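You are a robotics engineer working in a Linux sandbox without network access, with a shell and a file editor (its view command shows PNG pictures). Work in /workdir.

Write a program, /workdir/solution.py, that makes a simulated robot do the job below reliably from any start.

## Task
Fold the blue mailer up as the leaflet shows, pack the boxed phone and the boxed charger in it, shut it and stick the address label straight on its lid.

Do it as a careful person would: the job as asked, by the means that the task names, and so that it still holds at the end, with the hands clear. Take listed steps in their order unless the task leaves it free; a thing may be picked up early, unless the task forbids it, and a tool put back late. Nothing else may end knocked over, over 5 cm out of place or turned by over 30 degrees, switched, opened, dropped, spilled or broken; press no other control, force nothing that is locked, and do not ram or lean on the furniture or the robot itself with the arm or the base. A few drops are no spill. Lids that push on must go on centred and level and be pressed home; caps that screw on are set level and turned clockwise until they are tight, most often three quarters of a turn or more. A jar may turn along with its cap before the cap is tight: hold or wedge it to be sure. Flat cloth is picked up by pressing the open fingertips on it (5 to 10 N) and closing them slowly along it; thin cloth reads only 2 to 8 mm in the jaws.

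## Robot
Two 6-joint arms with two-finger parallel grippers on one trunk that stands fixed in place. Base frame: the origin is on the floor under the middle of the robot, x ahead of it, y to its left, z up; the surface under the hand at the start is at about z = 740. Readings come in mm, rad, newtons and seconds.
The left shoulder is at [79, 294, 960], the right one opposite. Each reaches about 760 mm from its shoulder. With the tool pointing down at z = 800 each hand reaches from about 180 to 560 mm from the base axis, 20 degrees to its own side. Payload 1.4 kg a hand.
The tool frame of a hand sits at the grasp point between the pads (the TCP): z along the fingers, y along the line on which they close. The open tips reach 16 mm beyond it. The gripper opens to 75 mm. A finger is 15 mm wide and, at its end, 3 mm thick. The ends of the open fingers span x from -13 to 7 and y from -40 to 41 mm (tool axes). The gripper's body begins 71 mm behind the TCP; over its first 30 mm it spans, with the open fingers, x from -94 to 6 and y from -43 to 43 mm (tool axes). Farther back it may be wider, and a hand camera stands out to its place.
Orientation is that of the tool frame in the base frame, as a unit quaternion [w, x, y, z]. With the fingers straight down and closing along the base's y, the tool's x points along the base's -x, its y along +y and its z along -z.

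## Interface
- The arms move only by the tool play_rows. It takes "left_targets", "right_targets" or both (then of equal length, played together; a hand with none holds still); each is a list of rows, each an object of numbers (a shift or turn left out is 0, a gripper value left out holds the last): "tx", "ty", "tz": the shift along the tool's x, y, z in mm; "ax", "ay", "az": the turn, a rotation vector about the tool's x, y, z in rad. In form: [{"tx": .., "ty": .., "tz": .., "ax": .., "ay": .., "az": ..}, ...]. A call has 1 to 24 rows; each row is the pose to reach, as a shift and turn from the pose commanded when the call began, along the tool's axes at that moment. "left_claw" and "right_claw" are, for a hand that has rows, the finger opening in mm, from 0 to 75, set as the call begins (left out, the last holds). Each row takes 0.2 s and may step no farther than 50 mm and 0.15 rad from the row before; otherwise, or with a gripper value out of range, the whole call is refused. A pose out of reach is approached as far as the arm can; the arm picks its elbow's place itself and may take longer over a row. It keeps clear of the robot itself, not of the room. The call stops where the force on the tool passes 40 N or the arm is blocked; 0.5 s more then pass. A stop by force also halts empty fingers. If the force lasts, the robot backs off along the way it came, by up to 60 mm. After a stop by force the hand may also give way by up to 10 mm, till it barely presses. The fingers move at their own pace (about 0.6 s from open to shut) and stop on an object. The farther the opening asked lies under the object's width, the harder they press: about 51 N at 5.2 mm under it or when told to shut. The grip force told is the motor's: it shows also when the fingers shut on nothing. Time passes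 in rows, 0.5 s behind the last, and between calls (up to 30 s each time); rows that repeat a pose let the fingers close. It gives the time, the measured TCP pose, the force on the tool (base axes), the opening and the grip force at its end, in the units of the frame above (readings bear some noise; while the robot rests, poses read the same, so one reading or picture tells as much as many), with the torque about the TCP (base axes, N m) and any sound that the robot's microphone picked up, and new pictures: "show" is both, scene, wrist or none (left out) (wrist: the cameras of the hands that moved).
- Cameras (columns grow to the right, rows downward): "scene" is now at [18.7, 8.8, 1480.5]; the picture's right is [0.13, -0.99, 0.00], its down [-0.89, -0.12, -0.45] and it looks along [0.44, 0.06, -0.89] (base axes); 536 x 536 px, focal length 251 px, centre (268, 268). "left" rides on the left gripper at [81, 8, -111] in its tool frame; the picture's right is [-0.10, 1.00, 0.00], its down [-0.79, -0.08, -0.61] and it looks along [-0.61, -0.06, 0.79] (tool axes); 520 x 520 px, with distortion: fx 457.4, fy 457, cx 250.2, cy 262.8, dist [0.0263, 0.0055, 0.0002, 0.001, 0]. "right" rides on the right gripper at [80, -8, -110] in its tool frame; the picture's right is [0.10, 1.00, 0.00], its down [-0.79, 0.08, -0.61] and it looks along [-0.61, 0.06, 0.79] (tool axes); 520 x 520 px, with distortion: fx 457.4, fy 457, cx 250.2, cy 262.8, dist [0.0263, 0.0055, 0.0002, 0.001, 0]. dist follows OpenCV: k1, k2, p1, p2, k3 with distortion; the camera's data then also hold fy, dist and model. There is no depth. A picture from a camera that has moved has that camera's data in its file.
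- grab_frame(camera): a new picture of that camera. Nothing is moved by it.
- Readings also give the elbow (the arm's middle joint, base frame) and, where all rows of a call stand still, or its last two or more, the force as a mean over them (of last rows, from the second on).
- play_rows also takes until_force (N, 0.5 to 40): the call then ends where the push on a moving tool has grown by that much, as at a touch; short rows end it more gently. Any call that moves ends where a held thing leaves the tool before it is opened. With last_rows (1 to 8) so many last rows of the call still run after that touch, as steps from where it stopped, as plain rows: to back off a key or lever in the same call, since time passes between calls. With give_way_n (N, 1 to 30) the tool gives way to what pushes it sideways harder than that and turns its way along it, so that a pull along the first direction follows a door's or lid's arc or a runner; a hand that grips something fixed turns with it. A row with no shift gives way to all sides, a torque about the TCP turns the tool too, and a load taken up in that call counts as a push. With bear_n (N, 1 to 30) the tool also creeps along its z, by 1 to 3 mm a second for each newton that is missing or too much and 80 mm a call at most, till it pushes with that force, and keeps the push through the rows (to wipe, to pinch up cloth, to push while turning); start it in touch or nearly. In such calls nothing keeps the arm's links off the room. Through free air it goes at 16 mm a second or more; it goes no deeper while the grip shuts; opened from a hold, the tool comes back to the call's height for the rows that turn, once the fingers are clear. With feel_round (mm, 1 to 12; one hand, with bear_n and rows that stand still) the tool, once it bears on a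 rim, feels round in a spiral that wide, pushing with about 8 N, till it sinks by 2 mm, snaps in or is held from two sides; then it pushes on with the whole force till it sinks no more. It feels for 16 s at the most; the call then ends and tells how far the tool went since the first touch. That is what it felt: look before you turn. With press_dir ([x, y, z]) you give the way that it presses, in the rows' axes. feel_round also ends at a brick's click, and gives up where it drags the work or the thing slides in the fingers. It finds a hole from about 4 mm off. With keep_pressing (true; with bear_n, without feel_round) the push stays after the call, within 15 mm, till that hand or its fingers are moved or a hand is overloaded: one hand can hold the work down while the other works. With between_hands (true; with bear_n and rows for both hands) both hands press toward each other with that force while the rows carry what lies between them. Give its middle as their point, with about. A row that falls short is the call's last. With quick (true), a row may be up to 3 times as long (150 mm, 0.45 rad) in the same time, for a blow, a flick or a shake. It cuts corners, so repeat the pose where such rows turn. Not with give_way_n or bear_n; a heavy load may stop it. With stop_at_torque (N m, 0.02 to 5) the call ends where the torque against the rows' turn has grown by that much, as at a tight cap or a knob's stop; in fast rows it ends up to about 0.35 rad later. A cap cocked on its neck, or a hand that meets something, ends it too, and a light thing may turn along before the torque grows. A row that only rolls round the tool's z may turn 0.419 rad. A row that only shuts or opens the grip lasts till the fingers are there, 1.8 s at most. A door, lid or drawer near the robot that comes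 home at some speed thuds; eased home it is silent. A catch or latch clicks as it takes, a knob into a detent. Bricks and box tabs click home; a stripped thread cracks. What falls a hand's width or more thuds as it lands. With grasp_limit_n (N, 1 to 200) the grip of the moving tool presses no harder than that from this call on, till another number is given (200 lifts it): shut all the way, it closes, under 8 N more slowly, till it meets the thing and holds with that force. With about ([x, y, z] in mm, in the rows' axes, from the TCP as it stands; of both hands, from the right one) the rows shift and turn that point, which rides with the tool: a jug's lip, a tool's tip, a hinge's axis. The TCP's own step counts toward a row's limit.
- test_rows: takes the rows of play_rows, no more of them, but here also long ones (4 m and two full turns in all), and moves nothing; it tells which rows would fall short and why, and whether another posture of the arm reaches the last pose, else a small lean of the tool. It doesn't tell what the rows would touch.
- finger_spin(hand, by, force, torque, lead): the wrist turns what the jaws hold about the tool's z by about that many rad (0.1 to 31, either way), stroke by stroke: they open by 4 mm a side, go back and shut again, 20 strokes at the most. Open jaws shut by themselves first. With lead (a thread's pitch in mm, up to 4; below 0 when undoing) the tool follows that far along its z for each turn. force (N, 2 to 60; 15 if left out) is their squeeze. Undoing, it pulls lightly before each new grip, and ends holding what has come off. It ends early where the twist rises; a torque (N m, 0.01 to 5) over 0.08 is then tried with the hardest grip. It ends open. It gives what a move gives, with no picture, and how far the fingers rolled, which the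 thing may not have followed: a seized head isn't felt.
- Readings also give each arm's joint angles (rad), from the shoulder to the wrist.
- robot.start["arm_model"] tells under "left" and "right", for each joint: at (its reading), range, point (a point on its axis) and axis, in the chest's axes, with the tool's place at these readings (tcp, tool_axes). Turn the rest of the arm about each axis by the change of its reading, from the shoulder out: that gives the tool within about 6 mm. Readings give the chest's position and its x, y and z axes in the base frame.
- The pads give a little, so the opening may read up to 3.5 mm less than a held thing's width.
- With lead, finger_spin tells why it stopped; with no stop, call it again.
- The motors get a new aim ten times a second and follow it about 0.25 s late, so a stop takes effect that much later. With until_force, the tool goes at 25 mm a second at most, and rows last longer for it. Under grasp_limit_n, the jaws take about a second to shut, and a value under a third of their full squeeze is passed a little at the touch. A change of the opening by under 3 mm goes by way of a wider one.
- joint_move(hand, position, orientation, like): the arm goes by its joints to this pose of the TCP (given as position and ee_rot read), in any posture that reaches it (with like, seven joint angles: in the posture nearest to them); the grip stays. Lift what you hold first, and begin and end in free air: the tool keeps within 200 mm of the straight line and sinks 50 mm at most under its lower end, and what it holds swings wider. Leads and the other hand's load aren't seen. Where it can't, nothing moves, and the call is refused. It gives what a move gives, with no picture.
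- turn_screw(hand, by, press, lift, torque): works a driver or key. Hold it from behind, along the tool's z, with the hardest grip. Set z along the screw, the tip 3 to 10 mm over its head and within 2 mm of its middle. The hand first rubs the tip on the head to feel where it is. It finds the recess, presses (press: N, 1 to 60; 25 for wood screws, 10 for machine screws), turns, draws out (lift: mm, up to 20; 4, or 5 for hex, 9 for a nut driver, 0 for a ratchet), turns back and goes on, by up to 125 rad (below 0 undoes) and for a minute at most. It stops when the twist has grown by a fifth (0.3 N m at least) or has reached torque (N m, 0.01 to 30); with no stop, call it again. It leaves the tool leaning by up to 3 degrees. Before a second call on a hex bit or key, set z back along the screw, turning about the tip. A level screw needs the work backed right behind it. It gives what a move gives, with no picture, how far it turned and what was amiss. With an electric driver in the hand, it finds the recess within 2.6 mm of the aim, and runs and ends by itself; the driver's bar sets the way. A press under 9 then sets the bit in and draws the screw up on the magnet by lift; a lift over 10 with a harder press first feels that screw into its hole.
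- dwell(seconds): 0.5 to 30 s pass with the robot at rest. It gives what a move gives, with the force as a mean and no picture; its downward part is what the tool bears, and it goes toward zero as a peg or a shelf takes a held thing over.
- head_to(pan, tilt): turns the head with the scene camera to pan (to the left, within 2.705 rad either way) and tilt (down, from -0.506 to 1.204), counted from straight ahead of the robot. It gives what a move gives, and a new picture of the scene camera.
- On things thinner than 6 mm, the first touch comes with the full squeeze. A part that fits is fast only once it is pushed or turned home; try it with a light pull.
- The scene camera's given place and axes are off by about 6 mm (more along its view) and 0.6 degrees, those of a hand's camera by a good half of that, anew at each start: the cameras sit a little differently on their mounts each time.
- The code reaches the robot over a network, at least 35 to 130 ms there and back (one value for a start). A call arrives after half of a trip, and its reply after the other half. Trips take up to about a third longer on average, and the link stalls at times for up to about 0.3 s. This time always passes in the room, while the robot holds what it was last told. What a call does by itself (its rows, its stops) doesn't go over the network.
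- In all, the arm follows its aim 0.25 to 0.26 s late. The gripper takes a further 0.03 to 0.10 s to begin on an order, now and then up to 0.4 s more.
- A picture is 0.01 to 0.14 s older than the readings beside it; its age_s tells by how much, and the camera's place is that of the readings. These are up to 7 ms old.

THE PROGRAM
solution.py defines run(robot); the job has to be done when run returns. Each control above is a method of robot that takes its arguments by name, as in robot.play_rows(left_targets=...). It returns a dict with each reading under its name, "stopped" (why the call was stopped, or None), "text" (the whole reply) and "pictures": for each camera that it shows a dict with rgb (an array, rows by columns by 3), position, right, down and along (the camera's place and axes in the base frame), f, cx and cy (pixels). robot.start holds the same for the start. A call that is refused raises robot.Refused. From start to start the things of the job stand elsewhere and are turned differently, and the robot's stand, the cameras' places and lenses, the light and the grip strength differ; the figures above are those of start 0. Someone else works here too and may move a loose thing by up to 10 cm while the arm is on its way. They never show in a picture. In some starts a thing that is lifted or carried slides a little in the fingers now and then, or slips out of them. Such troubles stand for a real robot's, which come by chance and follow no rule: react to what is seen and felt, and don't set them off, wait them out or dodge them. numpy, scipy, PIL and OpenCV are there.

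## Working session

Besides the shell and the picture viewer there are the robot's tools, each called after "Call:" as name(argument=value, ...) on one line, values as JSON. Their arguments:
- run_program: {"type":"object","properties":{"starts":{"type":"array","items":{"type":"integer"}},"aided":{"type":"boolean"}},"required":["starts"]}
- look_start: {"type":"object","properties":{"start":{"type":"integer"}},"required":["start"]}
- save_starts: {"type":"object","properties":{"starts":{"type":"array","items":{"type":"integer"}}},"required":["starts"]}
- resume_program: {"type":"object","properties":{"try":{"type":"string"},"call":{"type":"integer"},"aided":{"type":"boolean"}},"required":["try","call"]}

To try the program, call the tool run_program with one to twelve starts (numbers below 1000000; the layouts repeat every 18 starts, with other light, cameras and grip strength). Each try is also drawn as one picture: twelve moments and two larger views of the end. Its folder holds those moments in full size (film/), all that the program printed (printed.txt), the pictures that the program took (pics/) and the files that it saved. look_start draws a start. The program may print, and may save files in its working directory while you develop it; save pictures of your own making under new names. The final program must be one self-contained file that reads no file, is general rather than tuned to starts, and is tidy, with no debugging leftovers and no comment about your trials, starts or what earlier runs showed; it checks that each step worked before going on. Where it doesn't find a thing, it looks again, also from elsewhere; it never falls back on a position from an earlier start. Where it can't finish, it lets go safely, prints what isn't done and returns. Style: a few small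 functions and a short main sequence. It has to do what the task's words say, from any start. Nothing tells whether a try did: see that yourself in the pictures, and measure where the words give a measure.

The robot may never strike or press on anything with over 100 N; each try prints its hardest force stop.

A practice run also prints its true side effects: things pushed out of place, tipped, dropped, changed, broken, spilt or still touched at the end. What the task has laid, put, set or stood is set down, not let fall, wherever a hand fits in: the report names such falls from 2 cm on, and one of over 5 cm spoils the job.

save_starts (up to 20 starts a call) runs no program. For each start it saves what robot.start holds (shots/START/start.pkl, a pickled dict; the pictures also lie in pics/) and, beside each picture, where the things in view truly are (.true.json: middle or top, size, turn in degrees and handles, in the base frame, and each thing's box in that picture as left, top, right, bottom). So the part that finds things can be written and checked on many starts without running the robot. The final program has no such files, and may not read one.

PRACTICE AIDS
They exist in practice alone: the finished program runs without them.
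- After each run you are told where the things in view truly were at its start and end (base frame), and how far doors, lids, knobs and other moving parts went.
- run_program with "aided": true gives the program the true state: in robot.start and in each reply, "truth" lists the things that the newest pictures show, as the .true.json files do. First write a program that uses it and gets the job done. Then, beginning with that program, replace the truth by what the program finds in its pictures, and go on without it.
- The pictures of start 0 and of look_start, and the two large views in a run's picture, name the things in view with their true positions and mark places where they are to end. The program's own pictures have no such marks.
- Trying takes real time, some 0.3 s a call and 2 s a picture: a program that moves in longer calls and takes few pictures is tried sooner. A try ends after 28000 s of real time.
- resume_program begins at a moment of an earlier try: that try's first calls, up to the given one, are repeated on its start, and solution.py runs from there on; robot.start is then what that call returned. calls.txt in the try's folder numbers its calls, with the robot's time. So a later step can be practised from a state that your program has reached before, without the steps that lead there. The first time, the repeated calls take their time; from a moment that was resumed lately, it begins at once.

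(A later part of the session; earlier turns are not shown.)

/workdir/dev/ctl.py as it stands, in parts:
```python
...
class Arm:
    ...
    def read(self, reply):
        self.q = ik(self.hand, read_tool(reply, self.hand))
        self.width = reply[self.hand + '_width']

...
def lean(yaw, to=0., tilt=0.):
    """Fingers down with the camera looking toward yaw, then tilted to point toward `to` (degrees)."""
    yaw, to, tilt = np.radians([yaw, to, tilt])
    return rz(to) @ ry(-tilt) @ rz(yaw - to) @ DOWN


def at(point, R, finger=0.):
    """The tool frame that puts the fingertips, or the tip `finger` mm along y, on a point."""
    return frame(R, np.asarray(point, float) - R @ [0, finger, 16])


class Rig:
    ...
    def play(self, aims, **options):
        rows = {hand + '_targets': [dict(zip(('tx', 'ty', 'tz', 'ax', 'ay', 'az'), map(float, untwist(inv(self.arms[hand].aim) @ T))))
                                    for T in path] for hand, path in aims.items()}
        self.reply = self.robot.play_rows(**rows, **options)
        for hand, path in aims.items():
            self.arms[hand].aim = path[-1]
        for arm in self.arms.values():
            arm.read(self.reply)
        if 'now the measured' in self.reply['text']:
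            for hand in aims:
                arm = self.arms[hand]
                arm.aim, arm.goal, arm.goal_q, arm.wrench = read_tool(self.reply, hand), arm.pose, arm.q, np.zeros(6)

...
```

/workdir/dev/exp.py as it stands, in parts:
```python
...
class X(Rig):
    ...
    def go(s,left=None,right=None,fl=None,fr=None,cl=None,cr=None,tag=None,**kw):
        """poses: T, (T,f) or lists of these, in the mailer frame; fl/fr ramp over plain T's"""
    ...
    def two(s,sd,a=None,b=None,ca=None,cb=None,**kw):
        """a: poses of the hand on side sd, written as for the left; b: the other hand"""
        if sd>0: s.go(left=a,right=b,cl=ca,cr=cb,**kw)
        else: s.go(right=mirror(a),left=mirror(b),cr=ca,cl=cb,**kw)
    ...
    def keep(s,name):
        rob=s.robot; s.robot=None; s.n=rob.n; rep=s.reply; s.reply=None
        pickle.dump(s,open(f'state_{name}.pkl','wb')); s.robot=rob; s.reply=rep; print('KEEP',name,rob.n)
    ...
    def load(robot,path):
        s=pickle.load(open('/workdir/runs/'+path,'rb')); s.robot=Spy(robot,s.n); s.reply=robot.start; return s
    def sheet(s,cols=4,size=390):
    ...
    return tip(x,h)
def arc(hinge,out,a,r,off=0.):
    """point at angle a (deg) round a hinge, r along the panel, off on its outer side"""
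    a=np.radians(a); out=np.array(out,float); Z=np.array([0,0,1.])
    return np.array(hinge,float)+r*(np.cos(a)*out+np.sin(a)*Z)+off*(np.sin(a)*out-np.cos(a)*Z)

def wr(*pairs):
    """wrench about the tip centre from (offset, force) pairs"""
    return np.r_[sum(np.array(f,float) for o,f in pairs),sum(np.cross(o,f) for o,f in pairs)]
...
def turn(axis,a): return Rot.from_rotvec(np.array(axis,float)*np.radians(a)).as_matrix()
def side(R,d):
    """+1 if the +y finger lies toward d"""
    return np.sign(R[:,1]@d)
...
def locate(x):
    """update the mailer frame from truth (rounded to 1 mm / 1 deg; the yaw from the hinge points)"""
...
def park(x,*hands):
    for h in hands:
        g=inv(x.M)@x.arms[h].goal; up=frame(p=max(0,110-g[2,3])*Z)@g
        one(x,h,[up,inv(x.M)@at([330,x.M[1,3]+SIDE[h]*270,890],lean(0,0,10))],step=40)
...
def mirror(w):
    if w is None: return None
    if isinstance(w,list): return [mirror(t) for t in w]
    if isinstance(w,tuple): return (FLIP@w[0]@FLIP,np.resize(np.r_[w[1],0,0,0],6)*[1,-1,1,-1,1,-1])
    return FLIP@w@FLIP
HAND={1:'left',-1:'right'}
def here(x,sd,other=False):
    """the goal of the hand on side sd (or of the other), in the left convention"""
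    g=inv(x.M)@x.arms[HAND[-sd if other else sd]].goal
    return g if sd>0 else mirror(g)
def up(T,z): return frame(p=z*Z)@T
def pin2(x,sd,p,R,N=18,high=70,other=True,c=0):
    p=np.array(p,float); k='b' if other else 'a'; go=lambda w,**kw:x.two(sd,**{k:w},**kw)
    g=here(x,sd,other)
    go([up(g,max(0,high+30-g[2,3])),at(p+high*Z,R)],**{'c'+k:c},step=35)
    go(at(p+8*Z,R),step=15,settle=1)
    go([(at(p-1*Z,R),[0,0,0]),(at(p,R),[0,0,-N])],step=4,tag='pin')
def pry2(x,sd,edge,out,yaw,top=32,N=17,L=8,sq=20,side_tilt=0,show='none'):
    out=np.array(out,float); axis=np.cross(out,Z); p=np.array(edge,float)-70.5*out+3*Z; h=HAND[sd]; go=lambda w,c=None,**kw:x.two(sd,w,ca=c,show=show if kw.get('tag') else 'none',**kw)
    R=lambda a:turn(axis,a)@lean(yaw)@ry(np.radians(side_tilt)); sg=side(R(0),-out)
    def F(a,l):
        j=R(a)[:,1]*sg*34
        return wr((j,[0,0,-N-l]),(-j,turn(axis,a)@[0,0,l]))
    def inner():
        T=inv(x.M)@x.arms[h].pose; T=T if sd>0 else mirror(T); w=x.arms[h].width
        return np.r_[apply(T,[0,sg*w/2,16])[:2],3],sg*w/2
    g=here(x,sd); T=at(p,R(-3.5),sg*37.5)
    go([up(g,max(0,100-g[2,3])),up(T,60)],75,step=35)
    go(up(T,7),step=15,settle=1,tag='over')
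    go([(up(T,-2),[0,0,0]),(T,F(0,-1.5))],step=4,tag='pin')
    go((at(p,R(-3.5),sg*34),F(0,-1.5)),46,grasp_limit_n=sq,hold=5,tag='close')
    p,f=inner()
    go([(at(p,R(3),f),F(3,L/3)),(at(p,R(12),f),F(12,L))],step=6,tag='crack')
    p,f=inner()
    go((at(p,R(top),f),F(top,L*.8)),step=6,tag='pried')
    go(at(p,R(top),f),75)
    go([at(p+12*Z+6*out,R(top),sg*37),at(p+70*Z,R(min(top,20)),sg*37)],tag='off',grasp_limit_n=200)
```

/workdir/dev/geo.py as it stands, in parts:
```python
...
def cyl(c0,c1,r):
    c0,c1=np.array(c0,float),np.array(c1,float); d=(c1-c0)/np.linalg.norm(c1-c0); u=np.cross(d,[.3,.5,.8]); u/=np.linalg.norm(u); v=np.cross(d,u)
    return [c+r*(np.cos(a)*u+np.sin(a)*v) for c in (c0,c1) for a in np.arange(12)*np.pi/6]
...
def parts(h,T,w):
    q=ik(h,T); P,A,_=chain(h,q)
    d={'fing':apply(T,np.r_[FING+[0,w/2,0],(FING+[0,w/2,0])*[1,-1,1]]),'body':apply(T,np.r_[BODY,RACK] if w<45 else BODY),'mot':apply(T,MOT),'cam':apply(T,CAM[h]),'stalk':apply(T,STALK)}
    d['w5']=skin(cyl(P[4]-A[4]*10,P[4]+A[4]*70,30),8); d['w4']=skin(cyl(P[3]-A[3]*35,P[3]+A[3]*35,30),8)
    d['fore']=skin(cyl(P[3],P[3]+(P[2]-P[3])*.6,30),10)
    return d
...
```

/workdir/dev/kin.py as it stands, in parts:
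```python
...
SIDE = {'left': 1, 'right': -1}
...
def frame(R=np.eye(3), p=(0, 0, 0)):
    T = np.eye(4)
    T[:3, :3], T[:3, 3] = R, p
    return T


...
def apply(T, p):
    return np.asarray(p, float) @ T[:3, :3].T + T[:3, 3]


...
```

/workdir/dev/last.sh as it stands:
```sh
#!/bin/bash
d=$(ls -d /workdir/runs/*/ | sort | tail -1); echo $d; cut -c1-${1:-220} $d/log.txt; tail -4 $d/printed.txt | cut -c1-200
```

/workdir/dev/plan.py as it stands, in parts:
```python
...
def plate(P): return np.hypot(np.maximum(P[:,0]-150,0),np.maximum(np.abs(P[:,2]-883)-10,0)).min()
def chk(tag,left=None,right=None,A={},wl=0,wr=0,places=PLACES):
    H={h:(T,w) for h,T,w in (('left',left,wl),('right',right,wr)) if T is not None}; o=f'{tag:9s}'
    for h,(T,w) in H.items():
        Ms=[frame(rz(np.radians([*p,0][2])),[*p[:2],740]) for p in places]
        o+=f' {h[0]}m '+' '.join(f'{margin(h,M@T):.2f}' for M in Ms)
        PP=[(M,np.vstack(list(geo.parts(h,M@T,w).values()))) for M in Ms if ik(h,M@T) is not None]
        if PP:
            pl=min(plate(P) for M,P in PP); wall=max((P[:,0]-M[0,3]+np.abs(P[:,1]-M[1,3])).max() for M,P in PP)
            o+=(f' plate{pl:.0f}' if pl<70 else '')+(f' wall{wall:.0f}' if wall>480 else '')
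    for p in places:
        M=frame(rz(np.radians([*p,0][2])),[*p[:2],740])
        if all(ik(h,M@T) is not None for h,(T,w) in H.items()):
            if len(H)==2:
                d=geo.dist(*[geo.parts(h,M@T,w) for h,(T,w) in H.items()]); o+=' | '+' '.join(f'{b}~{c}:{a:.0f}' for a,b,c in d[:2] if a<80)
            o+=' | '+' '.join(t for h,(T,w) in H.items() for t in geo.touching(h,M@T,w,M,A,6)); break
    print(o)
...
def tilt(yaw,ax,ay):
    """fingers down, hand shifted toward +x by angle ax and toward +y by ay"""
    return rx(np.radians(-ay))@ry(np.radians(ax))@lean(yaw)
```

```bash
cd /workdir; cat > solution.py <<'E'
import sys; sys.path.insert(0,'/workdir/dev')
from exp import *
def trial(x,sd,edge,out,yaw,N,O,sq1,sq2,top=9,L=6):
    print('TRIAL',N,O,sq1,sq2,edge)
    out=np.array(out,float); axis=np.cross(out,Z); p=np.array(edge,float)-70.5*out+3*Z; h=HAND[sd]; go=lambda w,c=None,**kw:x.two(sd,w,ca=c,**kw)
    R=lambda a:turn(axis,a)@lean(yaw); sg=side(R(0),-out)
    def F(a,l):
        j=R(a)[:,1]*sg*35
        return wr((j,[0,0,-N-l]),(-j,turn(axis,a)@[0,0,l]))
    def inner():
        T=inv(x.M)@x.arms[h].pose; T=T if sd>0 else mirror(T); w=x.arms[h].width
        print('       tilt %.1f w %.1f grip %.1f'%(np.degrees(np.arcsin(-sg*T[2,1])),w,x.reply[h+'_finger_force']))
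        return np.r_[apply(T,[0,sg*w/2,16])[:2],3],sg*w/2
    T=at(p,R(-3.5),sg*37.5)
    go(up(T,25),75,step=25)
    go(up(T,7),step=15,settle=1)
    go([(up(T,-2),[0,0,0]),(T,F(0,-O))],step=4); p,f=inner()
    go((at(p,R(-3.5),sg*35.5),F(0,-O)),50,grasp_limit_n=sq1,hold=5,tag='close')
    p,f=inner()
    go([(at(p,R(-2.5),f),F(0,0))],grasp_limit_n=sq2,hold=2,tag='firm'); p,f=inner()
    go([(at(p,R(top),f),F(top,L))],step=4,tag='lift'); p,f=inner()
    go([(at(p,R(0),f),F(0,0))],step=6)
    go(at(p,R(0),f),75,hold=1)
    go(at(p+25*Z,R(0),sg*37)); locate(x)
def run(robot):
    x=X.load(robot,'027_start0/state_front.pkl')
    x.go(left=at([78,108,90],lean(-90)),cl=75); locate(x)
    for a in ((23,6,12,20),(23,6,12,14),(23,3,12,20),(23,6,20,20),(23,6,12,30)):
        trial(x,1,[111.3,107,0],[1,0,0],-90,*a)
E
```

```text
(no output)
```

Call:
resume_program(try="027_start0", call=11, aided=true)

```text
start 0: the program ran to its end; ended at 107 s after 57 calls; force stops 0; side effects: none; picture: runs/029_start0/film.png
truly, at the start (base frame, mm): blue mailer middle [376.0, 36.0, 741.0], turned -86.0 degrees; boxed phone middle [547.0, -158.0, 749.0], turned 46.0 degrees; blue mailer inside top [380.0, 37.0, 743.0], turned -86.0 degrees; boxed charger middle [366.0, -279.0, 750.0], turned 77.0 degrees; address label middle [414.0, 384.0, 815.0], turned -90.0 degrees; blue mailer left wall top middle [363.0, 196.0, 741.0], turned to -0.0 degrees (shut 90.0, open 0.0); blue mailer left outer wall middle [366.0, 161.0, 741.0], turned to -0.0 degrees (shut 90.0, open 0.0); blue mailer left inner wall middle [360.0, 229.0, 741.0], turned to -0.0 degrees (shut 90.0, open 0.0); blue mailer left front ear middle [286.0, 142.0, 741.0], turned to -0.0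 degrees (shut 90.0, open 0.0); blue mailer left back ear middle [448.0, 155.0, 741.0], turned to 0.0 degrees (shut 90.0, open 0.0); blue mailer front wall middle [293.0, 30.0, 741.0], turned to 0.0 degrees (shut 90.0, open 0.0); blue mailer right front ear middle [303.0, -82.0, 741.0], turned to -0.0 degrees (shut 90.0, open 0.0); blue mailer back wall middle [459.0, 43.0, 741.0], turned to -0.0 degrees (shut 90.0, open 0.0); blue mailer left lid wing middle [531.0, 154.0, 741.0], turned to 0.0 degrees (shut 90.0, open 0.0); label feeder middle [457.0, 384.0, 777.0], turned -90.0 degrees; blue mailer right inner wall middle [391.0, -157.0, 741.0], turned to -0.0 degrees (shut 90.0, open 0.0)
truly, at the end (base frame, mm): blue mailer middle [366.0, 42.0, 757.0], turned -89.0 degrees; boxed phone middle [547.0, -158.0, 749.0], turned 46.0 degrees; blue mailer inside top [370.0, 42.0, 758.0], turned -89.0 degrees; boxed charger middle [366.0, -279.0, 750.0], turned 77.0 degrees; blue mailer left back ear middle [446.0, 156.0, 766.0], turned to 0.7 degrees (shut 90.0, open 0.0); blue mailer left outer wall middle [364.0, 167.0, 768.0], turned to -0.0 degrees (shut 90.0, open 0.0); blue mailer left wall top middle [364.0, 202.0, 771.0], turned to 0.4 degrees (shut 90.0, open 0.0); blue mailer back wall middle [449.0, 44.0, 756.0], turned to -1.0 degrees (shut 90.0, open 0.0); blue mailer left inner wall middle [363.0, 235.0, 774.0], turned to 0.0 degrees (shut 90.0, open 0.0); blue mailer lid middle [530.0, 45.0, 754.0], turned to 0.1 degrees (shut 90.0, open 0.0); blue mailer right inner wall middle [368.0, -151.0, 743.0], turned to 0.3 degrees (shut 90.0, open 0.0); blue mailer right wall top middle [368.0, -117.0, 745.0], turned to 0.5 degrees (shut 90.0, open 0.0);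 blue mailer right outer wall middle [367.0, -82.0, 747.0], turned to 1.6 degrees (shut 90.0, open 0.0); blue mailer right front ear middle [287.0, -71.0, 755.0], turned to 0.3 degrees (shut 90.0, open 0.0); blue mailer left front ear middle [284.0, 153.0, 775.0], turned to 0.0 degrees (shut 90.0, open 0.0); blue mailer tuck flap middle [608.0, 46.0, 752.0], turned to -0.1 degrees (shut 90.0, open 0.0)
truly, parts that move: blue mailer left wall top turns from 90 (shut) to 0 (open) degrees: -0 at the start, -0 to 0.6 on the way, 0.4 at the end; blue mailer left outer wall turns from 90 (shut) to 0 (open) degrees: -0 at the start, -0.1 to 0.3 on the way, -0 at the end; blue mailer left inner wall turns from 90 (shut) to 0 (open) degrees: -0 at the start, -0 to 0.1 on the way, 0 at the end; blue mailer left front ear turns from 90 (shut) to 0 (open) degrees: -0 at the start, -0 to -0 on the way, 0 at the end; blue mailer left back ear turns from 90 (shut) to 0 (open) degrees: 0 at the start, -0.9 to 8.6 on the way, 0.7 at the end; blue mailer front wall turns from 90 (shut) to 0 (open) degrees: 0 at the start, 0 to 13.9 on the way, 13.9 at the end; blue mailer right front ear turns from 90 (shut) to 0 (open) degrees: -0 at the start, -0 to 0.3 on the way, 0.3 at the end; blue mailer back wall turns from 90 (shut) to 0 (open) degrees: -0 at the start, -1 to 11.9 on the way, -1 at the end
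```

```bash
cd /workdir; dev/last.sh 200
```

```text
/workdir/runs/029_start0/
    located 13 [373.9  36. ] 4.3 M[374, 36, 742] 5 t0 
TRIAL 23 6 12 20 [111.3, 107, 0]
       tilt -2.5 w 74.5 grip 0.1
 18 close      l [ 86.4 105.4  -0.8] e[ 6.  -0.3 -1.6] f[  1.   -0.2 -22.2] w63 r23 | M[378, 37, 742] 4 t0  
       tilt -2.2 w 63.4 grip 8.6
 19 firm       l [ 87.  104.   -0.6] e[ 0.6 -1.2 -2.2] f[  3.2   0.2 -22.3] w60 r23 | M[378, 37, 742] 4 t0  
       tilt -2.3 w 60.5 grip 17.8
 20 lift       l [ 84.5 103.7   4.7] e[-2.1 -0.1 -3.1] f[  3.    0.3 -18.3] w50 r19 | M[378, 37, 742] 4 t0 B=1 lbe=1 
       tilt 9.1 w 49.7 grip 0.1
    located 24 [377.4  36.9] 3.9 M[377, 37, 742] 4 t0 
TRIAL 23 6 12 14 [111.3, 107, 0]
       tilt -3.1 w 74.5 grip 0.0
 29 close      l [ 81.6 107.3  -1.7] e[ 3.9  0.6 -2.5] f[  1.   -0.4 -20.8] w64 r17 | M[379, 37, 742] 4 t0 lbe=1 
       tilt -2.5 w 63.9 grip 10.6
 30 firm       l [ 82.2 106.9  -1.3] e[ 0.5 -0.1 -2.9] f[  3.    0.  -20.5] w64 r20 | M[379, 37, 742] 4 t0 lbe=1 
       tilt -2.2 w 63.8 grip 10.2
 31 lift       l [ 80.5 107.    5.8] e[-1.3  0.4 -2.2] f[  2.9   0.2 -17.9] w63 r19 | M[379, 37, 742] 4 t0 B=12 lbe=9 
       tilt 9.3 w 62.8 grip 13.5
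    located 35 [378.6  37. ] 3.4 M[379, 37, 742] 3 t0 lbe=1
TRIAL 23 3 12 20 [111.3, 107, 0]
       tilt -3.7 w 74.3 grip 0.1
 40 close      l [ 77.8 108.7  -1. ] e[ 4.   0.2 -1.9] f[  1.6  -0.3 -20. ] w68 r20 | M[379, 37, 742] 3 t0 F=14 lbe=1 
       tilt -2.0 w 68.0 grip 12.2
 41 firm       l [ 81.3 108.1  -0.4] e[ 3.5 -0.1 -1.9] f[  2.2  -0.2 -19.1] w59 r21 | M[378, 37, 742] 3 t0 B=2 lbe=1 
       tilt -0.7 w 59.2 grip 7.1
 42 lift       l [ 81.3 107.9   5.1] e[ 0.4  0.1 -2.5] f[  2.5   0.2 -16.7] w55 r20 | M[378, 37, 742] 3 t0 B=12 
       tilt 9.5 w 55.3 grip 18.4
    located 46 [369.9  38.6] 3.0 M[370, 39, 742] 3 t0 lbe=1
TRIAL 23 6 20 20 [111.3, 107, 0]
       tilt -2.7 w 74.2 grip 0.1
 51 close      l [ 83.2 105.2  -1.5] e[ 5.9 -0.3 -2.4] f[  0.8  -0.4 -19.8] w56 r18 | M[370, 38, 742] 3 t0 B=1 lbe=1 
       tilt -2.0 w 55.9 grip 14.0
 52 firm       l [ 83.5 104.1  -0.8] e[ 0.3 -1.  -2.6] f[  2.9   0.1 -20.1] w56 r22 | M[370, 39, 742] 2 t1 B=1 lbe=1 
       tilt -2.1 w 55.7 grip 19.4
 53 lift       l [ 82.4 104.7   5.1] e[-0.8  0.7 -2.2] f[  2.9   0.2 -18.1] w56 r19 | M[370, 39, 742] 2 t0 B=12 
       tilt 9.2 w 55.5 grip 19.1
    located 57 [366.9  41.9] 1.8 M[367, 42, 742] 2 t0 lbe=1
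TRIAL 23 6 12 30 [111.3, 107, 0]
       tilt -3.0 w 74.5 grip 0.0
 62 close      l [ 81.9 105.9  -1.6] e[ 4.4  0.2 -2.4] f[  1.   -0.4 -20.8] w65 r18 | M[369, 42, 742] 1 t0 F=14 
       tilt -2.4 w 64.9 grip 9.9
 63 firm       l [ 83.9 104.8  -1.4] e[ 2.1 -0.8 -3. ] f[  2.9  -0.1 -19.8] w56 r17 | M[368, 41, 742] 1 t0 B=1 
       tilt -1.9 w 55.5 grip 27.0
 64 lift       l [ 83.4 104.4   5. ] e[-0.2 -0.2 -2.3] f[  3.2   0.3 -18. ] w55 r20 | M[368, 41, 742] 1 t0 B=11 lbe=-1 
       tilt 8.8 w 55.4 grip 26.9
    located 68 [365.9  42.4] 0.6 M[366, 42, 757] 1 t5 B=-1 lbe=1 ro=2
```

```bash
cd /workdir; python - <<'E'
s=open('/workdir/dev/exp.py').read()
s=s[:s.index('def pry2')]+'''def pry2(x,sd,edge,out,yaw,span=59,gape=75,top=32,N=23,O=4,L=8,sq=25,show='none'):
    out=np.array(out,float); axis=np.cross(out,Z); p=np.array(edge,float)-(gape-4.5)*out+3*Z; h=HAND[sd]
    go=lambda w,c=None,**kw:x.two(sd,w,ca=c,show=show if kw.get('tag') else 'none',**kw)
    R=lambda a:turn(axis,a)@lean(yaw); sg=side(R(0),-out)
    def F(a,l,n=N):
        j=R(a)[:,1]*sg*(span/2+2)
        return wr((j,[0,0,-n-l]),(-j,turn(axis,a)@[0,0,l]))
    def inner():
        T=inv(x.M)@x.arms[h].pose; T=T if sd>0 else mirror(T); w=x.arms[h].width
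        return np.r_[apply(T,[0,sg*w/2,16])[:2],3],sg*w/2
    g=here(x,sd); T=at(p,R(-3.5),sg*gape/2)
    go([up(g,max(0,100-g[2,3])),up(T,60)],gape,step=35)
    go(up(T,7),step=15,settle=1)
    go([(up(T,-2),[0,0,0]),(T,F(0,-O))],step=4)
    go((at(np.array(edge)-span*out+3*Z,R(-3.5),sg*span/2),F(0,-O)),span-10,grasp_limit_n=sq,hold=5,tag='close')
    p,f=inner()
    go([(at(p,R(3),f),F(3,L/3,N-3)),(at(p,R(12),f),F(12,L,N-6))],step=6,tag='crack')
    p,f=inner()
    go((at(p,R(top),f),F(top,L*.8,N-9)),step=6,tag='pried')
    go(at(p,R(top),f),75)
    go([at(p+12*Z+6*out,R(top),sg*37),at(p+70*Z,R(min(top,20)),sg*37)],tag='off',grasp_limit_n=200)
'''
open('/workdir/dev/exp.py','w').write(s)
s=open('/workdir/runs/028_start0/solution.py').read()
s=s.replace("    pry2(x,1,[111.3,108,0],[1,0,0],-90,top=55,N=19,L=8,sq=18)","    x.go(left=at([78,108,90],lean(-90)),cl=75); locate(x)\n    pry2(x,1,[111.8,106,0],[1,0,0],-90,span=56,gape=68,top=55,sq=28)")
open('/workdir/solution.py','w').write(s)
E
```

```text
(no output)
```

Call:
resume_program(try="027_start0", call=11, aided=true)

```text
start 0: the program ran to its end; ended at 92 s after 30 calls; force stops 0; side effects: none; picture: runs/030_start0/film.png
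truly, at the start (base frame, mm): blue mailer middle [376.0, 36.0, 741.0], turned -86.0 degrees; boxed phone middle [547.0, -158.0, 749.0], turned 46.0 degrees; blue mailer inside top [380.0, 37.0, 743.0], turned -86.0 degrees; boxed charger middle [366.0, -279.0, 750.0], turned 77.0 degrees; address label middle [414.0, 384.0, 815.0], turned -90.0 degrees; blue mailer left wall top middle [363.0, 196.0, 741.0], turned to -0.0 degrees (shut 90.0, open 0.0); blue mailer left outer wall middle [366.0, 161.0, 741.0], turned to -0.0 degrees (shut 90.0, open 0.0); blue mailer left inner wall middle [360.0, 229.0, 741.0], turned to -0.0 degrees (shut 90.0, open 0.0); blue mailer left front ear middle [286.0, 142.0, 741.0], turned to -0.0 degrees (shut 90.0, open 0.0); blue mailer left back ear middle [448.0, 155.0, 741.0], turned to 0.0 degrees (shut 90.0, open 0.0); blue mailer front wall middle [293.0, 30.0, 741.0], turned to 0.0 degrees (shut 90.0, open 0.0); blue mailer right front ear middle [303.0, -82.0, 741.0], turned to -0.0 degrees (shut 90.0, open 0.0); blue mailer back wall middle [459.0, 43.0, 741.0], turned to -0.0 degrees (shut 90.0, open 0.0); blue mailer left lid wing middle [531.0, 154.0, 741.0], turned to 0.0 degrees (shut 90.0, open 0.0); label feeder middle [457.0, 384.0, 777.0], turned -90.0 degrees; blue mailer right inner wall middle [391.0, -157.0, 741.0], turned to -0.0 degrees (shut 90.0, open 0.0)
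truly, at the end (base frame, mm): blue mailer middle [374.0, 38.0, 742.0], turned -86.0 degrees; boxed phone middle [547.0, -158.0, 749.0], turned 46.0 degrees; blue mailer inside top [378.0, 38.0, 743.0], turned -86.0 degrees; boxed charger middle [366.0, -279.0, 750.0], turned 77.0 degrees; address label middle [414.0, 384.0, 815.0], turned -90.0 degrees; blue mailer right inner wall middle [388.0, -155.0, 742.0], turned to -0.0 degrees (shut 90.0, open 0.0); blue mailer left inner wall middle [361.0, 231.0, 742.0], turned to -0.0 degrees (shut 90.0, open 0.0); blue mailer left wall top middle [363.0, 197.0, 742.0], turned to 0.0 degrees (shut 90.0, open 0.0); blue mailer right wall top middle [386.0, -121.0, 742.0], turned to -0.0 degrees (shut 90.0, open 0.0); label feeder middle [457.0, 384.0, 777.0], turned -90.0 degrees; blue mailer right front ear middle [302.0, -80.0, 749.0], turned to 0.0 degrees (shut 90.0, open 0.0); blue mailer left outer wall middle [366.0, 163.0, 742.0], turned to 0.0 degrees (shut 90.0, open 0.0); blue mailer right outer wall middle [383.0, -87.0, 742.0], turned to 0.0 degrees (shut 90.0, open 0.0); blue mailer left front ear middle [286.0, 145.0, 749.0], turned to 0.0 degrees (shut 90.0, open 0.0); blue mailer left back ear middle [447.0, 156.0, 750.0], turned to -0.4 degrees (shut 90.0, open 0.0); blue mailer right back ear middle [462.0, -69.0, 751.0], turned to 0.0 degrees (shut 90.0, open 0.0)
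truly, parts that move: blue mailer left wall top turns from 90 (shut) to 0 (open) degrees: -0 at the start, -0 to -0 on the way, 0 at the end; blue mailer left outer wall turns from 90 (shut) to 0 (open) degrees: -0 at the start, -0 to 0.3 on the way, 0 at the end; blue mailer left inner wall turns from 90 (shut) to 0 (open) degrees: -0 at the start, -0 to -0 on the way, -0 at the end; blue mailer left front ear turns from 90 (shut) to 0 (open) degrees: -0 at the start, -0 to -0 on the way, 0 at the end; blue mailer left back ear turns from 90 (shut) to 0 (open) degrees: 0 at the start, -9.5 to 0 on the way, -0.4 at the end; blue mailer front wall turns from 90 (shut) to 0 (open) degrees: 0 at the start, 0 to 13.8 on the way, 13.8 at the end; blue mailer right front ear turns from 90 (shut) to 0 (open) degrees: -0 at the start, -0 to -0 on the way, 0 at the end; blue mailer back wall turns from 90 (shut) to 0 (open) degrees: -0 at the start, -0.1 to 58.7 on the way, 17.8 at the end
```

```bash
cd /workdir; dev/last.sh 250
```

```text
/workdir/runs/030_start0/
    located 13 [373.9  36. ] 4.3 M[374, 36, 742] 5 t0 
 18 close      l [ 89.3 105.2  -0.6] e[ 5.5 -0.8 -1.9] f[  1.6  -0.1 -22.2] w50 r22 | M[375, 37, 742] 4 t0  
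 19 crack      l [ 86.7 105.1   8.1] e[-2.1 -0.1 -0.1] f[  2.2   0.3 -13.6] w50 r16 | M[376, 37, 741] 4 t0 B=14 lbe=-1 
 20 pried      l [ 70.4 106.   26. ] e[-6.1  1.   2.5] f[  1.9   0.7 -19.5] w49 r25 | M[376, 37, 742] 4 t0 B=59 lbe=-9 
 22 off        l [ 96.3 106.3  84.5] e[-0.7  1.2 -1.2] f[-0.5 -0.  -0.2] w75 r9 | M[378, 38, 759] 3 t19 B=19 
    located 23 [378.   37.6] 3.0 M[378, 38, 759] 3 t19 F=14 B=19
KEEP pried 23
 27 pin        l [-36.9 -16.5   1.7] e[-3.9 -1.5 -1.3] f[  0.9   0.1 -18.6] w0 r12 | M[375, 37, 741] 3 t0 F=14 B=19 Lid=-1 
   ! 28 ['the right forearm leant on something, up to 40 N', 'stopped in row 10 (right hand): the arm was blocked; the commanded pose is now the measured one']
 28 beside     r [ 140.4 -163.3   90.4] e[0. 0. 0.] f[-0.3  0.  -0.2] w0 r1 | M[375, 37, 742] 3 t0 F=14 B=20 
 29 under      r [156.2 -61.5  22.9] e[1.1 0.5 3.5] f[ 0.3  0.5 -0.4] w0 r8 | M[375, 38, 742] 4 t0 F=14 B=10 Lid=-2 
 30 B45        r [113.5 -57.7  75.1] e[-15.1   4.3   2.2] f[-0.7  0.3  0.3] w0 r8 | M[375, 38, 741] 4 t0 F=14 B=17 Lid=-2 
 31 B70        r [ 71.1 -57.   93.6] e[-18.5   5.   -0.5] f[-1.  -0.2 -0.8] w0 r9 | M[375, 38, 741] 4 t0 F=14 B=17 Lid=-2 
 32 B95        r [ 24.  -65.6  89.7] e[-22.9  -3.6 -11.8] f[-0.2  0.5 -1. ] w0 r8 | M[375, 38, 741] 4 t0 F=14 B=17 Lid=-2 
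 33 B115       r [ -2.4 -71.1  73.4] e[-17.5  -9.1 -15.9] f[-0.3  0.4 -1. ] w0 r8 | M[375, 38, 741] 4 t0 F=14 B=17 
 34 B126       r [-12.8 -72.4  62.8] e[-11.7 -10.4 -17.9] f[-0.3  0.2 -1. ] w0 r6 | M[375, 38, 741] 4 t0 F=14 B=17 
 35 B150       l [-41.2 109.3  99.2] e[ 31.8 -35.7  36.2] f[-12.5   6.3   3.2] w0 r3 r [-32.7 -71.1  37.6] e[ -4.   -9.1 -14.9] f[-0.2 -0.3 -0.2] w0 r10 | M[377, 38, 756] 4 t16 F=14 B=17 
 36 B172       r [-51.6 -72.6   6.3] e[ -9.7 -10.6 -12.4] f[-0.1  0.1 -0.7] w0 r2 | M[374, 38, 742] 4 t0 F=14 B=18 
 37 back       r [ 82.3 -65.4  94.7] e[ 1.  -3.4 -2.3] f[-0.2  0.4  0.7] w0 r5 | M[374, 38, 742] 4 t0 F=14 B=18 Lid=-2 
 38 out        r [  91.4 -166.1  116.1] e[ 0.1 -4.1 -1. ] f[-0.1  0.8  0.2] w0 r6 | M[374, 38, 742] 4 t0 F=14 B=18 
    located 41 [374.3  38. ] 4.0 M[374, 38, 742] 4 t0 
KEEP back 41
```

```bash
cd /workdir; sed -n 20,26p runs/030_start0/calls.txt | cut -c1-300; grep -rh "joints allow\|short" runs/*/log.txt runs/*/printed.txt | cut -c1-330 | sort | uniq -c | sort -rn | head -14; cat dev/clr2.py | head -20
```

```text
20 38.8 s play_rows
21 40.9 s play_rows
22 43.1 s play_rows
23 44.0 s grab_frame
24 46.2 s play_rows
25 47.9 s play_rows
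26 48.6 s play_rows
      2 left joints allow a turn about the tool's z of: [2.443, -1.745]
      2 left joints allow a turn about the tool's z of: [2.443, -1.571]
      1 {'stopped': None, 'text': 'right hand would fall short: row 12, 13, 14, 15, 16, 17, 18, 19, 20, 21, 22, 23, 24 (row 12: the arm would meet the other arm; short by 7.0 mm and 0.0 rad; no clear posture reaches the last pose from here)', 'right hand would fall short': 'row 12, 13, 14, 15, 16, 17, 18, 19, 20, 21, 22, 23, 24 (row 12:
      1 right joints allow a turn about the tool's z of: [2.269, -1.92]
      1 right hand would fall short: row 19, 20, 21, 22, 23, 24 (row 19: the arm would meet the robot's body; short by 11.0 mm and 0.0 rad; no clear posture reaches the last pose from here)
      1 right hand would fall short: row 13, 14 (row 13: the arm would meet the other arm; short by 7.0 mm and 0.0 rad; no clear posture reaches the last pose from here; it does with the tool turned by [0.436, -0.279, 0.07] rad about the base axes)
      1 left joints allow a turn about the tool's z of: [2.618, -1.571]
      1 left joints allow a turn about the tool's z of: [0.0, -0.175]
      1 left hand would fall short: row 13, 14, 15, 16, 17, 18, 19, 20, 21, 22, 23, 24 (row 13: the arm would meet the robot's body; short by 7.0 mm and 0.0 rad; no clear posture reaches the last pose from here)
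      1 left hand out of reach, approached as far as the arm can: row 5 (row 5: the arm can't take that pose from this posture; short by 19.0 mm and 0.0 rad)
      1 dict_keys(['stopped', 'text', 'clock', 'left_position', 'left_ee_rot', 'left_contact_force', 'left_ft_torque', 'left_width', 'left_finger_force', 'left_joint angles', 'left_elbow', 'right_position', 'right_ee_rot', 'right_contact_force', 'right_ft_torque', 'right_width', 'right_finger_force', 'right_joint angles', 'right_elbow',
      1    ! 9 ['right hand out of reach, approached as far as the arm can: row 1 (row 1: the arm would meet the other arm; short by 9.0 mm and 0.035 rad)']
      1    ! 7 ['right hand out of reach, approached as far as the arm can: row 1 (row 1: the arm would meet the other arm; short by 11.0 mm and 0.017 rad)']
      1    ! 30 ['right hand out of reach, approached as far as the arm can: row 18 (row 18: the arm would meet the other arm; short by 4.0 mm and 0.0 rad)', 'the right forearm leant on something, up to 11 N']
import sys; sys.path.insert(0,'/workdir/dev')
from ctl import *
import pickle,re,collections
from scipy.optimize import least_squares
np.set_printoptions(precision=1,suppress=True,linewidth=200)
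D=pickle.load(open('/workdir/runs/018_start0/probe.pkl','rb')); C=collections.Counter()
S=[]
for d in D:
    m=re.findall(r'(\w+) hand would fall short: row [\d, ]+ \(row (\d+): (.*?); short by ([\d.]+) mm and ([\d.]+)',d['text'])
    C[tuple((a,c[-12:],b=='1') for a,b,c,_,_ in m)]+=1
    S.append((d['P'],m))
if __name__=='__main__':
    for k,v in C.most_common(): print(v,k)
    w=lambda T:apply(T,[-44,0,-166])
    for hyp in ('same','last'):
        for h in SIDE:
            o='left' if h=='right' else 'right'
            v=[np.linalg.norm(w(P[h][int(k)-1])-w(P[o][int(k)-1 if hyp=='same' else -1])) for P,m in S for a,k,c,_,_ in m if a==h and 'other' in c and k!='1']
            if v: print(hyp,h,len(v),np.percentile(v,[0,10,30,50,70,90,100]))
```

```bash
cd /workdir; ls runs/030_start0/pics | head -40; python - <<'E'
import cv2,glob
f=sorted(glob.glob('/workdir/runs/030_start0/pics/*scene.png'))
ims=[cv2.resize(cv2.imread(k)[60:400,60:480],None,fx=1.25,fy=1.25) for k in f[-4:-1]]
import numpy as np
cv2.imwrite('/workdir/v/a.png',np.hstack(ims)); print(f[-4:-1])
E
```

```text
016_scene.json
016_scene.png
018_scene.json
018_scene.png
030_scene.json
030_scene.png
037_right.json
037_right.png
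037_scene.json
037_scene.png
039_right.json
039_right.png
039_scene.json
039_scene.png
042_right.json
042_right.png
042_scene.json
042_scene.png
043_scene.json
043_scene.png
044_right.json
044_right.png
044_scene.json
044_scene.png
046_scene.json
046_scene.png
050_scene.json
050_scene.png
['/workdir/runs/030_start0/pics/043_scene.png', '/workdir/runs/030_start0/pics/044_scene.png', '/workdir/runs/030_start0/pics/046_scene.png']
```

View /workdir/v/a.png

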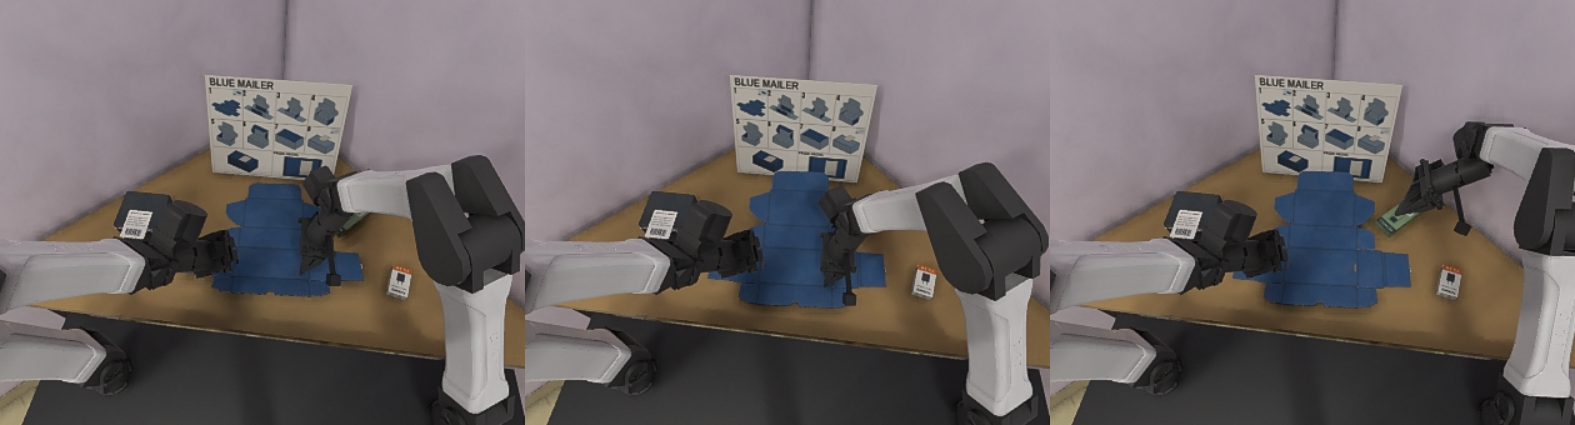

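```bash
cd /workdir/dev; python - <<'E'
s=open('ctl.py').read()
s=s.replace("""            for hand in aims:
                arm = self.arms[hand]
                arm.aim,""","""            for hand, arm in self.arms.items():
                arm.aim,""")
open('ctl.py','w').write(s)
s=open('geo.py').read()
s=s.replace("cyl(P[4]-A[4]*10,P[4]+A[4]*70,30)","cyl(P[4]-SIDE[h]*A[4]*10,P[4]+SIDE[h]*A[4]*70,30)")
open('geo.py','w').write(s)
s=open('plan.py').read()
s=s.replace("""            pl=min(plate(P) for M,P in PP); wall=""","""            pl=[int(plate(P)) for M,P in PP]; wall=""").replace("(f' plate{pl:.0f}' if pl<70 else '')","(f' plate{pl}' if min(pl)<50 else '')")
s+='''
def arc(hinge,out,a,r,off=0.):
    a=np.radians(a); out=np.array(out,float)
    return np.array(hinge,float)+r*(np.cos(a)*out+np.sin(a)*Z)+off*(np.sin(a)*out-np.cos(a)*Z)
'''
open('plan.py','w').write(s)
E
cat > t.py <<'E'
from plan import *
PL=[(376,-36),(350,14),(420,14),(400,-90),(400,-170),(350,-90)]
chk('blocked',at([140,163,90],tilt(0,-10,55)),places=[(375,-37,-3)])
for y,ax,ay in ((100,-22,30),(57,-15,45)): chk(f'in{y}',at(arc([51.6,y,1.5],[1,0,0],19,178,30),tilt(0,ax,ay)),A={'back':19},places=PL)
for B,ax,ay,r,off in ((19,-15,45,178,22),(45,-10,45,178,20),(70,-5,42,178,12),(95,0,35,178,5),(110,5,30,150,5),(120,8,30,115,5),(128,8,28,95,5),(150,5,20,95,4),(172,0,15,95,4)):
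    for H in (at([-33,15,3],tilt(90,-32,-10)),) if B<140 else (None,):
        chk(f'B{B}',at(arc([51.6,57,1.5],[1,0,0],B,r,off),tilt(0,ax,ay)),H,{'back':B,'front':12},places=PL)
E
python t.py
```

```text
blocked   lm 0.60 wall571 | 
in100     lm 0.59 0.90 -0.04 -1.00 -1.00 0.68 wall482 | 
in57      lm 0.32 0.71 -1.00 -1.00 -1.00 0.49 wall500 | l.fing~tuck:0
B19       lm 0.36 0.73 -1.00 -1.00 -1.00 0.51 wall497 rm 0.90 1.07 1.17 0.75 0.50 0.63 plate[58, 34, 98, 77, 73, 34] |  | l.fing~lid:6 l.fing~tuck:0
B45       lm 0.42 0.76 -1.00 -1.00 -1.00 0.57 rm 0.90 1.07 1.17 0.75 0.50 0.63 plate[58, 34, 98, 77, 73, 34] |  | l.fing~tuck:0
B70       lm 0.69 0.73 0.25 0.24 -1.00 0.78 rm 0.90 1.07 1.17 0.75 0.50 0.63 plate[58, 34, 98, 77, 73, 34] |  | l.fing~tuck:0
B95       lm 0.63 0.65 0.45 0.55 0.18 0.72 rm 0.90 1.07 1.17 0.75 0.50 0.63 plate[58, 34, 98, 77, 73, 34] |  | l.fing~tuck:0
B110      lm 0.64 0.67 0.48 0.55 0.32 0.71 rm 0.90 1.07 1.17 0.75 0.50 0.63 plate[58, 34, 98, 77, 73, 34] | fing~body:39 cam~w5:59 | l.fing~lid:3 l.fing~tuck:3
B120      lm 0.71 0.75 0.54 0.62 0.40 0.79 rm 0.90 1.07 1.17 0.75 0.50 0.63 plate[58, 34, 98, 77, 73, 34] | fing~body:26 cam~w5:43 | l.fing~lid:6
B128      lm 0.76 0.81 0.60 0.66 0.40 0.83 rm 0.90 1.07 1.17 0.75 0.50 0.63 plate[58, 34, 98, 77, 73, 34] | fing~body:28 cam~w5:29 | r.body~lid:0 r.body~tuck:1 r.body~wing+:3
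B150      lm 0.87 0.94 0.76 0.76 0.55 0.90 | 
B172      lm 1.04 1.00 0.96 0.91 0.70 1.03 | 
```

```bash
cd /workdir; cat > solution.py <<'E'
import sys; sys.path.insert(0,'/workdir/dev')
from exp import *
def BW(a,f=1.,y=None):
    I=lambda v:np.interp(a,[19,45,70,95,110,120,128,150,172],v); r=I([178,178,178,175,145,112,95,95,95])
    T=at(arc([51.6,y or I([57,57,57,57,60,65,65,65,65]),1.5],[1,0,0],a,r,I([24,20,12,5,5,5,5,4,4])),tilt(0,I([-18,-12,-5,0,5,8,8,5,0]),I([45,45,42,35,32,30,28,20,15])))
    return (T,f*(arc([0,0,0],[1,0,0],a,-I([0,0,0,.5,1.5,2.5,3,2,0]),-400/r*I([.1,.7,1,1,1,1,1,1,1]))+[0,-I([.3,.7,.7,0,0,0,0,0,0]),0]))
def run(robot):
    x=X.load(robot,'030_start0/state_pried.pkl')
    s=1; H=tilt(90,-32,-10); P=np.array([-33,-5,3.])
    park(x,'left')
    pin2(x,s,P,H); locate(x)
    out=at(arc([51.6,105,1.5],[1,0,0],19,180,34),tilt(0,-25,30))
    x.two(s,[up(out,80),out],ca=0,step=30,settle=1,tag='beside',show='both')
    x.two(s,BW(17)[0],step=12,tag='under',show='both')
    for A in ([25,45],[70],[95],[110],[122]):
        x.two(s,[BW(a) for a in A],step=12,tag=f'B{A[-1]}',show='both' if A[-1] in(70,122) else 'none')
    x.two(s,[BW(125),BW(129),BW(134),BW(145)],[(at(P,H),[0,0,0]),at(P+[-10,0,14],H),at(P+[-35,-50,25],tilt(90,-28,-20)),at(P+[-40,-160,60],tilt(80,-15,-25))],step=25,tag='B145',show='scene')
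    x.two(s,[BW(160),BW(172)],step=8,tag='B172',show='both')
    x.two(s,[BW(a,f) for a,f in ((150,.6),(128,.4))]+[at(arc([51.6,65,1.5],[1,0,0],a,95,5),tilt(0,5,b)) for a,b in ((105,35),(80,45))],step=12,tag='back')
    x.two(s,frame(p=[10,90,20])@here(x,s),tag='out',show='scene')
    park(x,'left','right'); locate(x); x.keep('back')
    x.sheet()
E
```

```text
(no output)
```

Call:
resume_program(try="030_start0", call=23, aided=true)

```text
start 0: the program ran to its end; ended at 99 s after 21 calls; force stops 0; side effects: none; picture: runs/031_start0/film.png
truly, at the start (base frame, mm): blue mailer middle [376.0, 36.0, 741.0], turned -86.0 degrees; boxed phone middle [547.0, -158.0, 749.0], turned 46.0 degrees; blue mailer inside top [380.0, 37.0, 743.0], turned -86.0 degrees; boxed charger middle [366.0, -279.0, 750.0], turned 77.0 degrees; address label middle [414.0, 384.0, 815.0], turned -90.0 degrees; blue mailer left wall top middle [363.0, 196.0, 741.0], turned to -0.0 degrees (shut 90.0, open 0.0); blue mailer left outer wall middle [366.0, 161.0, 741.0], turned to -0.0 degrees (shut 90.0, open 0.0); blue mailer left inner wall middle [360.0, 229.0, 741.0], turned to -0.0 degrees (shut 90.0, open 0.0); blue mailer left front ear middle [286.0, 142.0, 741.0], turned to -0.0 degrees (shut 90.0, open 0.0); blue mailer left back ear middle [448.0, 155.0, 741.0], turned to 0.0 degrees (shut 90.0, open 0.0); blue mailer front wall middle [293.0, 30.0, 741.0], turned to 0.0 degrees (shut 90.0, open 0.0); blue mailer right front ear middle [303.0, -82.0, 741.0], turned to -0.0 degrees (shut 90.0, open 0.0); blue mailer back wall middle [459.0, 43.0, 741.0], turned to -0.0 degrees (shut 90.0, open 0.0); blue mailer left lid wing middle [531.0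, 154.0, 741.0], turned to 0.0 degrees (shut 90.0, open 0.0); label feeder middle [457.0, 384.0, 777.0], turned -90.0 degrees; blue mailer right inner wall middle [391.0, -157.0, 741.0], turned to -0.0 degrees (shut 90.0, open 0.0)
truly, at the end (base frame, mm): blue mailer middle [353.0, 17.0, 742.0], turned -83.0 degrees; boxed phone middle [547.0, -158.0, 749.0], turned 46.0 degrees; blue mailer inside top [357.0, 17.0, 743.0], turned -83.0 degrees; boxed charger middle [366.0, -279.0, 750.0], turned 77.0 degrees; address label middle [414.0, 384.0, 815.0], turned -90.0 degrees; blue mailer right inner wall middle [378.0, -175.0, 742.0], turned to 0.0 degrees (shut 90.0, open 0.0); blue mailer left inner wall middle [328.0, 209.0, 742.0], turned to 0.0 degrees (shut 90.0, open 0.0); blue mailer right wall top middle [374.0, -142.0, 742.0], turned to 0.0 degrees (shut 90.0, open 0.0); label feeder middle [457.0, 384.0, 777.0], turned -90.0 degrees; blue mailer right front ear middle [288.0, -105.0, 749.0], turned to 0.0 degrees (shut 90.0, open 0.0); blue mailer right outer wall middle [369.0, -107.0, 742.0], turned to 0.0 degrees (shut 90.0, open 0.0); blue mailer left wall top middle [333.0, 175.0, 742.0], turned to 0.0 degrees (shut 90.0, open 0.0); blue mailer left outer wall middle [337.0, 141.0, 742.0], turned to -0.0 degrees (shut 90.0, open 0.0); blue mailer left back ear middle [420.0, 139.0, 742.0], turned to 0.1 degrees (shut 90.0, open 0.0); blue mailer right back ear middle [448.0, -84.0, 742.0], turned to 0.1 degrees (shut 90.0, open 0.0); blue mailer left front ear middle [259.0, 118.0, 749.0], turned to 0.0 degrees (shut 90.0, open 0.0)
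truly, parts that move: blue mailer left wall top turns from 90 (shut) to 0 (open) degrees: -0 at the start, -0 to -0 on the way, 0 at the end; blue mailer left outer wall turns from 90 (shut) to 0 (open) degrees: -0 at the start, -0 to 0.2 on the way, -0 at the end; blue mailer left inner wall turns from 90 (shut) to 0 (open) degrees: -0 at the start, -0 to -0 on the way, 0 at the end; blue mailer left front ear turns from 90 (shut) to 0 (open) degrees: -0 at the start, -0 to -0 on the way, 0 at the end; blue mailer left back ear turns from 90 (shut) to 0 (open) degrees: 0 at the start, 0 to 0.1 on the way, 0.1 at the end; blue mailer front wall turns from 90 (shut) to 0 (open) degrees: 0 at the start, 0 to 13.9 on the way, 13.8 at the end; blue mailer right front ear turns from 90 (shut) to 0 (open) degrees: -0 at the start, -0 to -0 on the way, 0 at the end; blue mailer back wall turns from 90 (shut) to 0 (open) degrees: -0 at the start, -0.1 to 0.3 on the way, -0 at the end
```

```bash
cd /workdir; dev/last.sh 250
```

```text
/workdir/runs/031_start0/
 28 pin        r [-34.4  -2.6   2.4] e[-1.4  2.4 -0.6] f[ -0.   -0.4 -17.1] w0 r15 | M[375, 37, 741] 4 t0 F=14 
    located 29 [375.   36.8] 4.2 M[375, 37, 741] 4 t0 F=14
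 31 beside     l [231.5 103.4  25.7] e[-1.4 -1.6 -2.2] f[-0.1 -0.4  0.2] w0 r2 | M[375, 37, 741] 4 t0 F=14 
 32 under      l [232.8  58.4  30.9] e[4.  1.4 0.3] f[ 0.2 -0.9 -0.1] w0 r7 | M[375, 37, 741] 4 t0 F=14 
 33 B45        l [185.2  51.3 117.1] e[-6.4 -5.7  3.9] f[ 0.2 -0.4  0.5] w0 r6 | M[375, 37, 741] 4 t0 F=14 
 34 B70        l [108.8  51.2 166.3] e[-15.   -5.8   1.7] f[-0.5  0.4 -0.2] w0 r7 | M[375, 37, 741] 4 t0 F=14 
 35 B95        l [ 25.   58.7 172.6] e[-16.3   1.7  -3.7] f[-0.3 -0.  -0.9] w0 r6 | M[375, 37, 741] 4 t0 F=14 
 36 B110       l [ -9.2  66.3 130.4] e[-15.9   6.3  -9. ] f[-0.5 -0.4 -1.7] w0 r3 | M[375, 37, 741] 4 t0 F=14 
 37 B122       l [-17.9  74.8  80.9] e[-16.6   9.8 -14.6] f[ 0.1 -0.2 -0.9] w0 r4 | M[375, 37, 741] 4 t0 F=14 
 38 B145       l [-31.6  74.7  48. ] e[ -7.8   9.7 -11.5] f[-0.1 -0.2 -1.4] w0 r7 r [ -73.8 -166.4   65.2] e[-0.8 -1.4  2.2] f[-0.4  0.4  0.7] w0 r3 | M[353, 17, 742] 7 t0 F=14 
 39 B172       l [-52.6  73.9   8.2] e[-10.7   8.9 -10.5] f[ 0.2 -0.1 -0.5] w0 r2 | M[353, 17, 742] 7 t0 F=14 
 40 back       l [73.9 67.1 91.4] e[ 0.8  2.1 -2.8] f[ 0.2 -0.4  0.6] w0 r11 | M[353, 17, 742] 7 t0 F=14 
 41 out        l [ 83.9 154.4 113. ] e[ 0.9 -0.6 -1.2] f[-0.1  0.7  0.8] w0 r10 | M[353, 17, 742] 7 t0 F=14 
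    located 44 [353.   16.7] 7.0 M[353, 17, 742] 7 t0 
KEEP back 44
```

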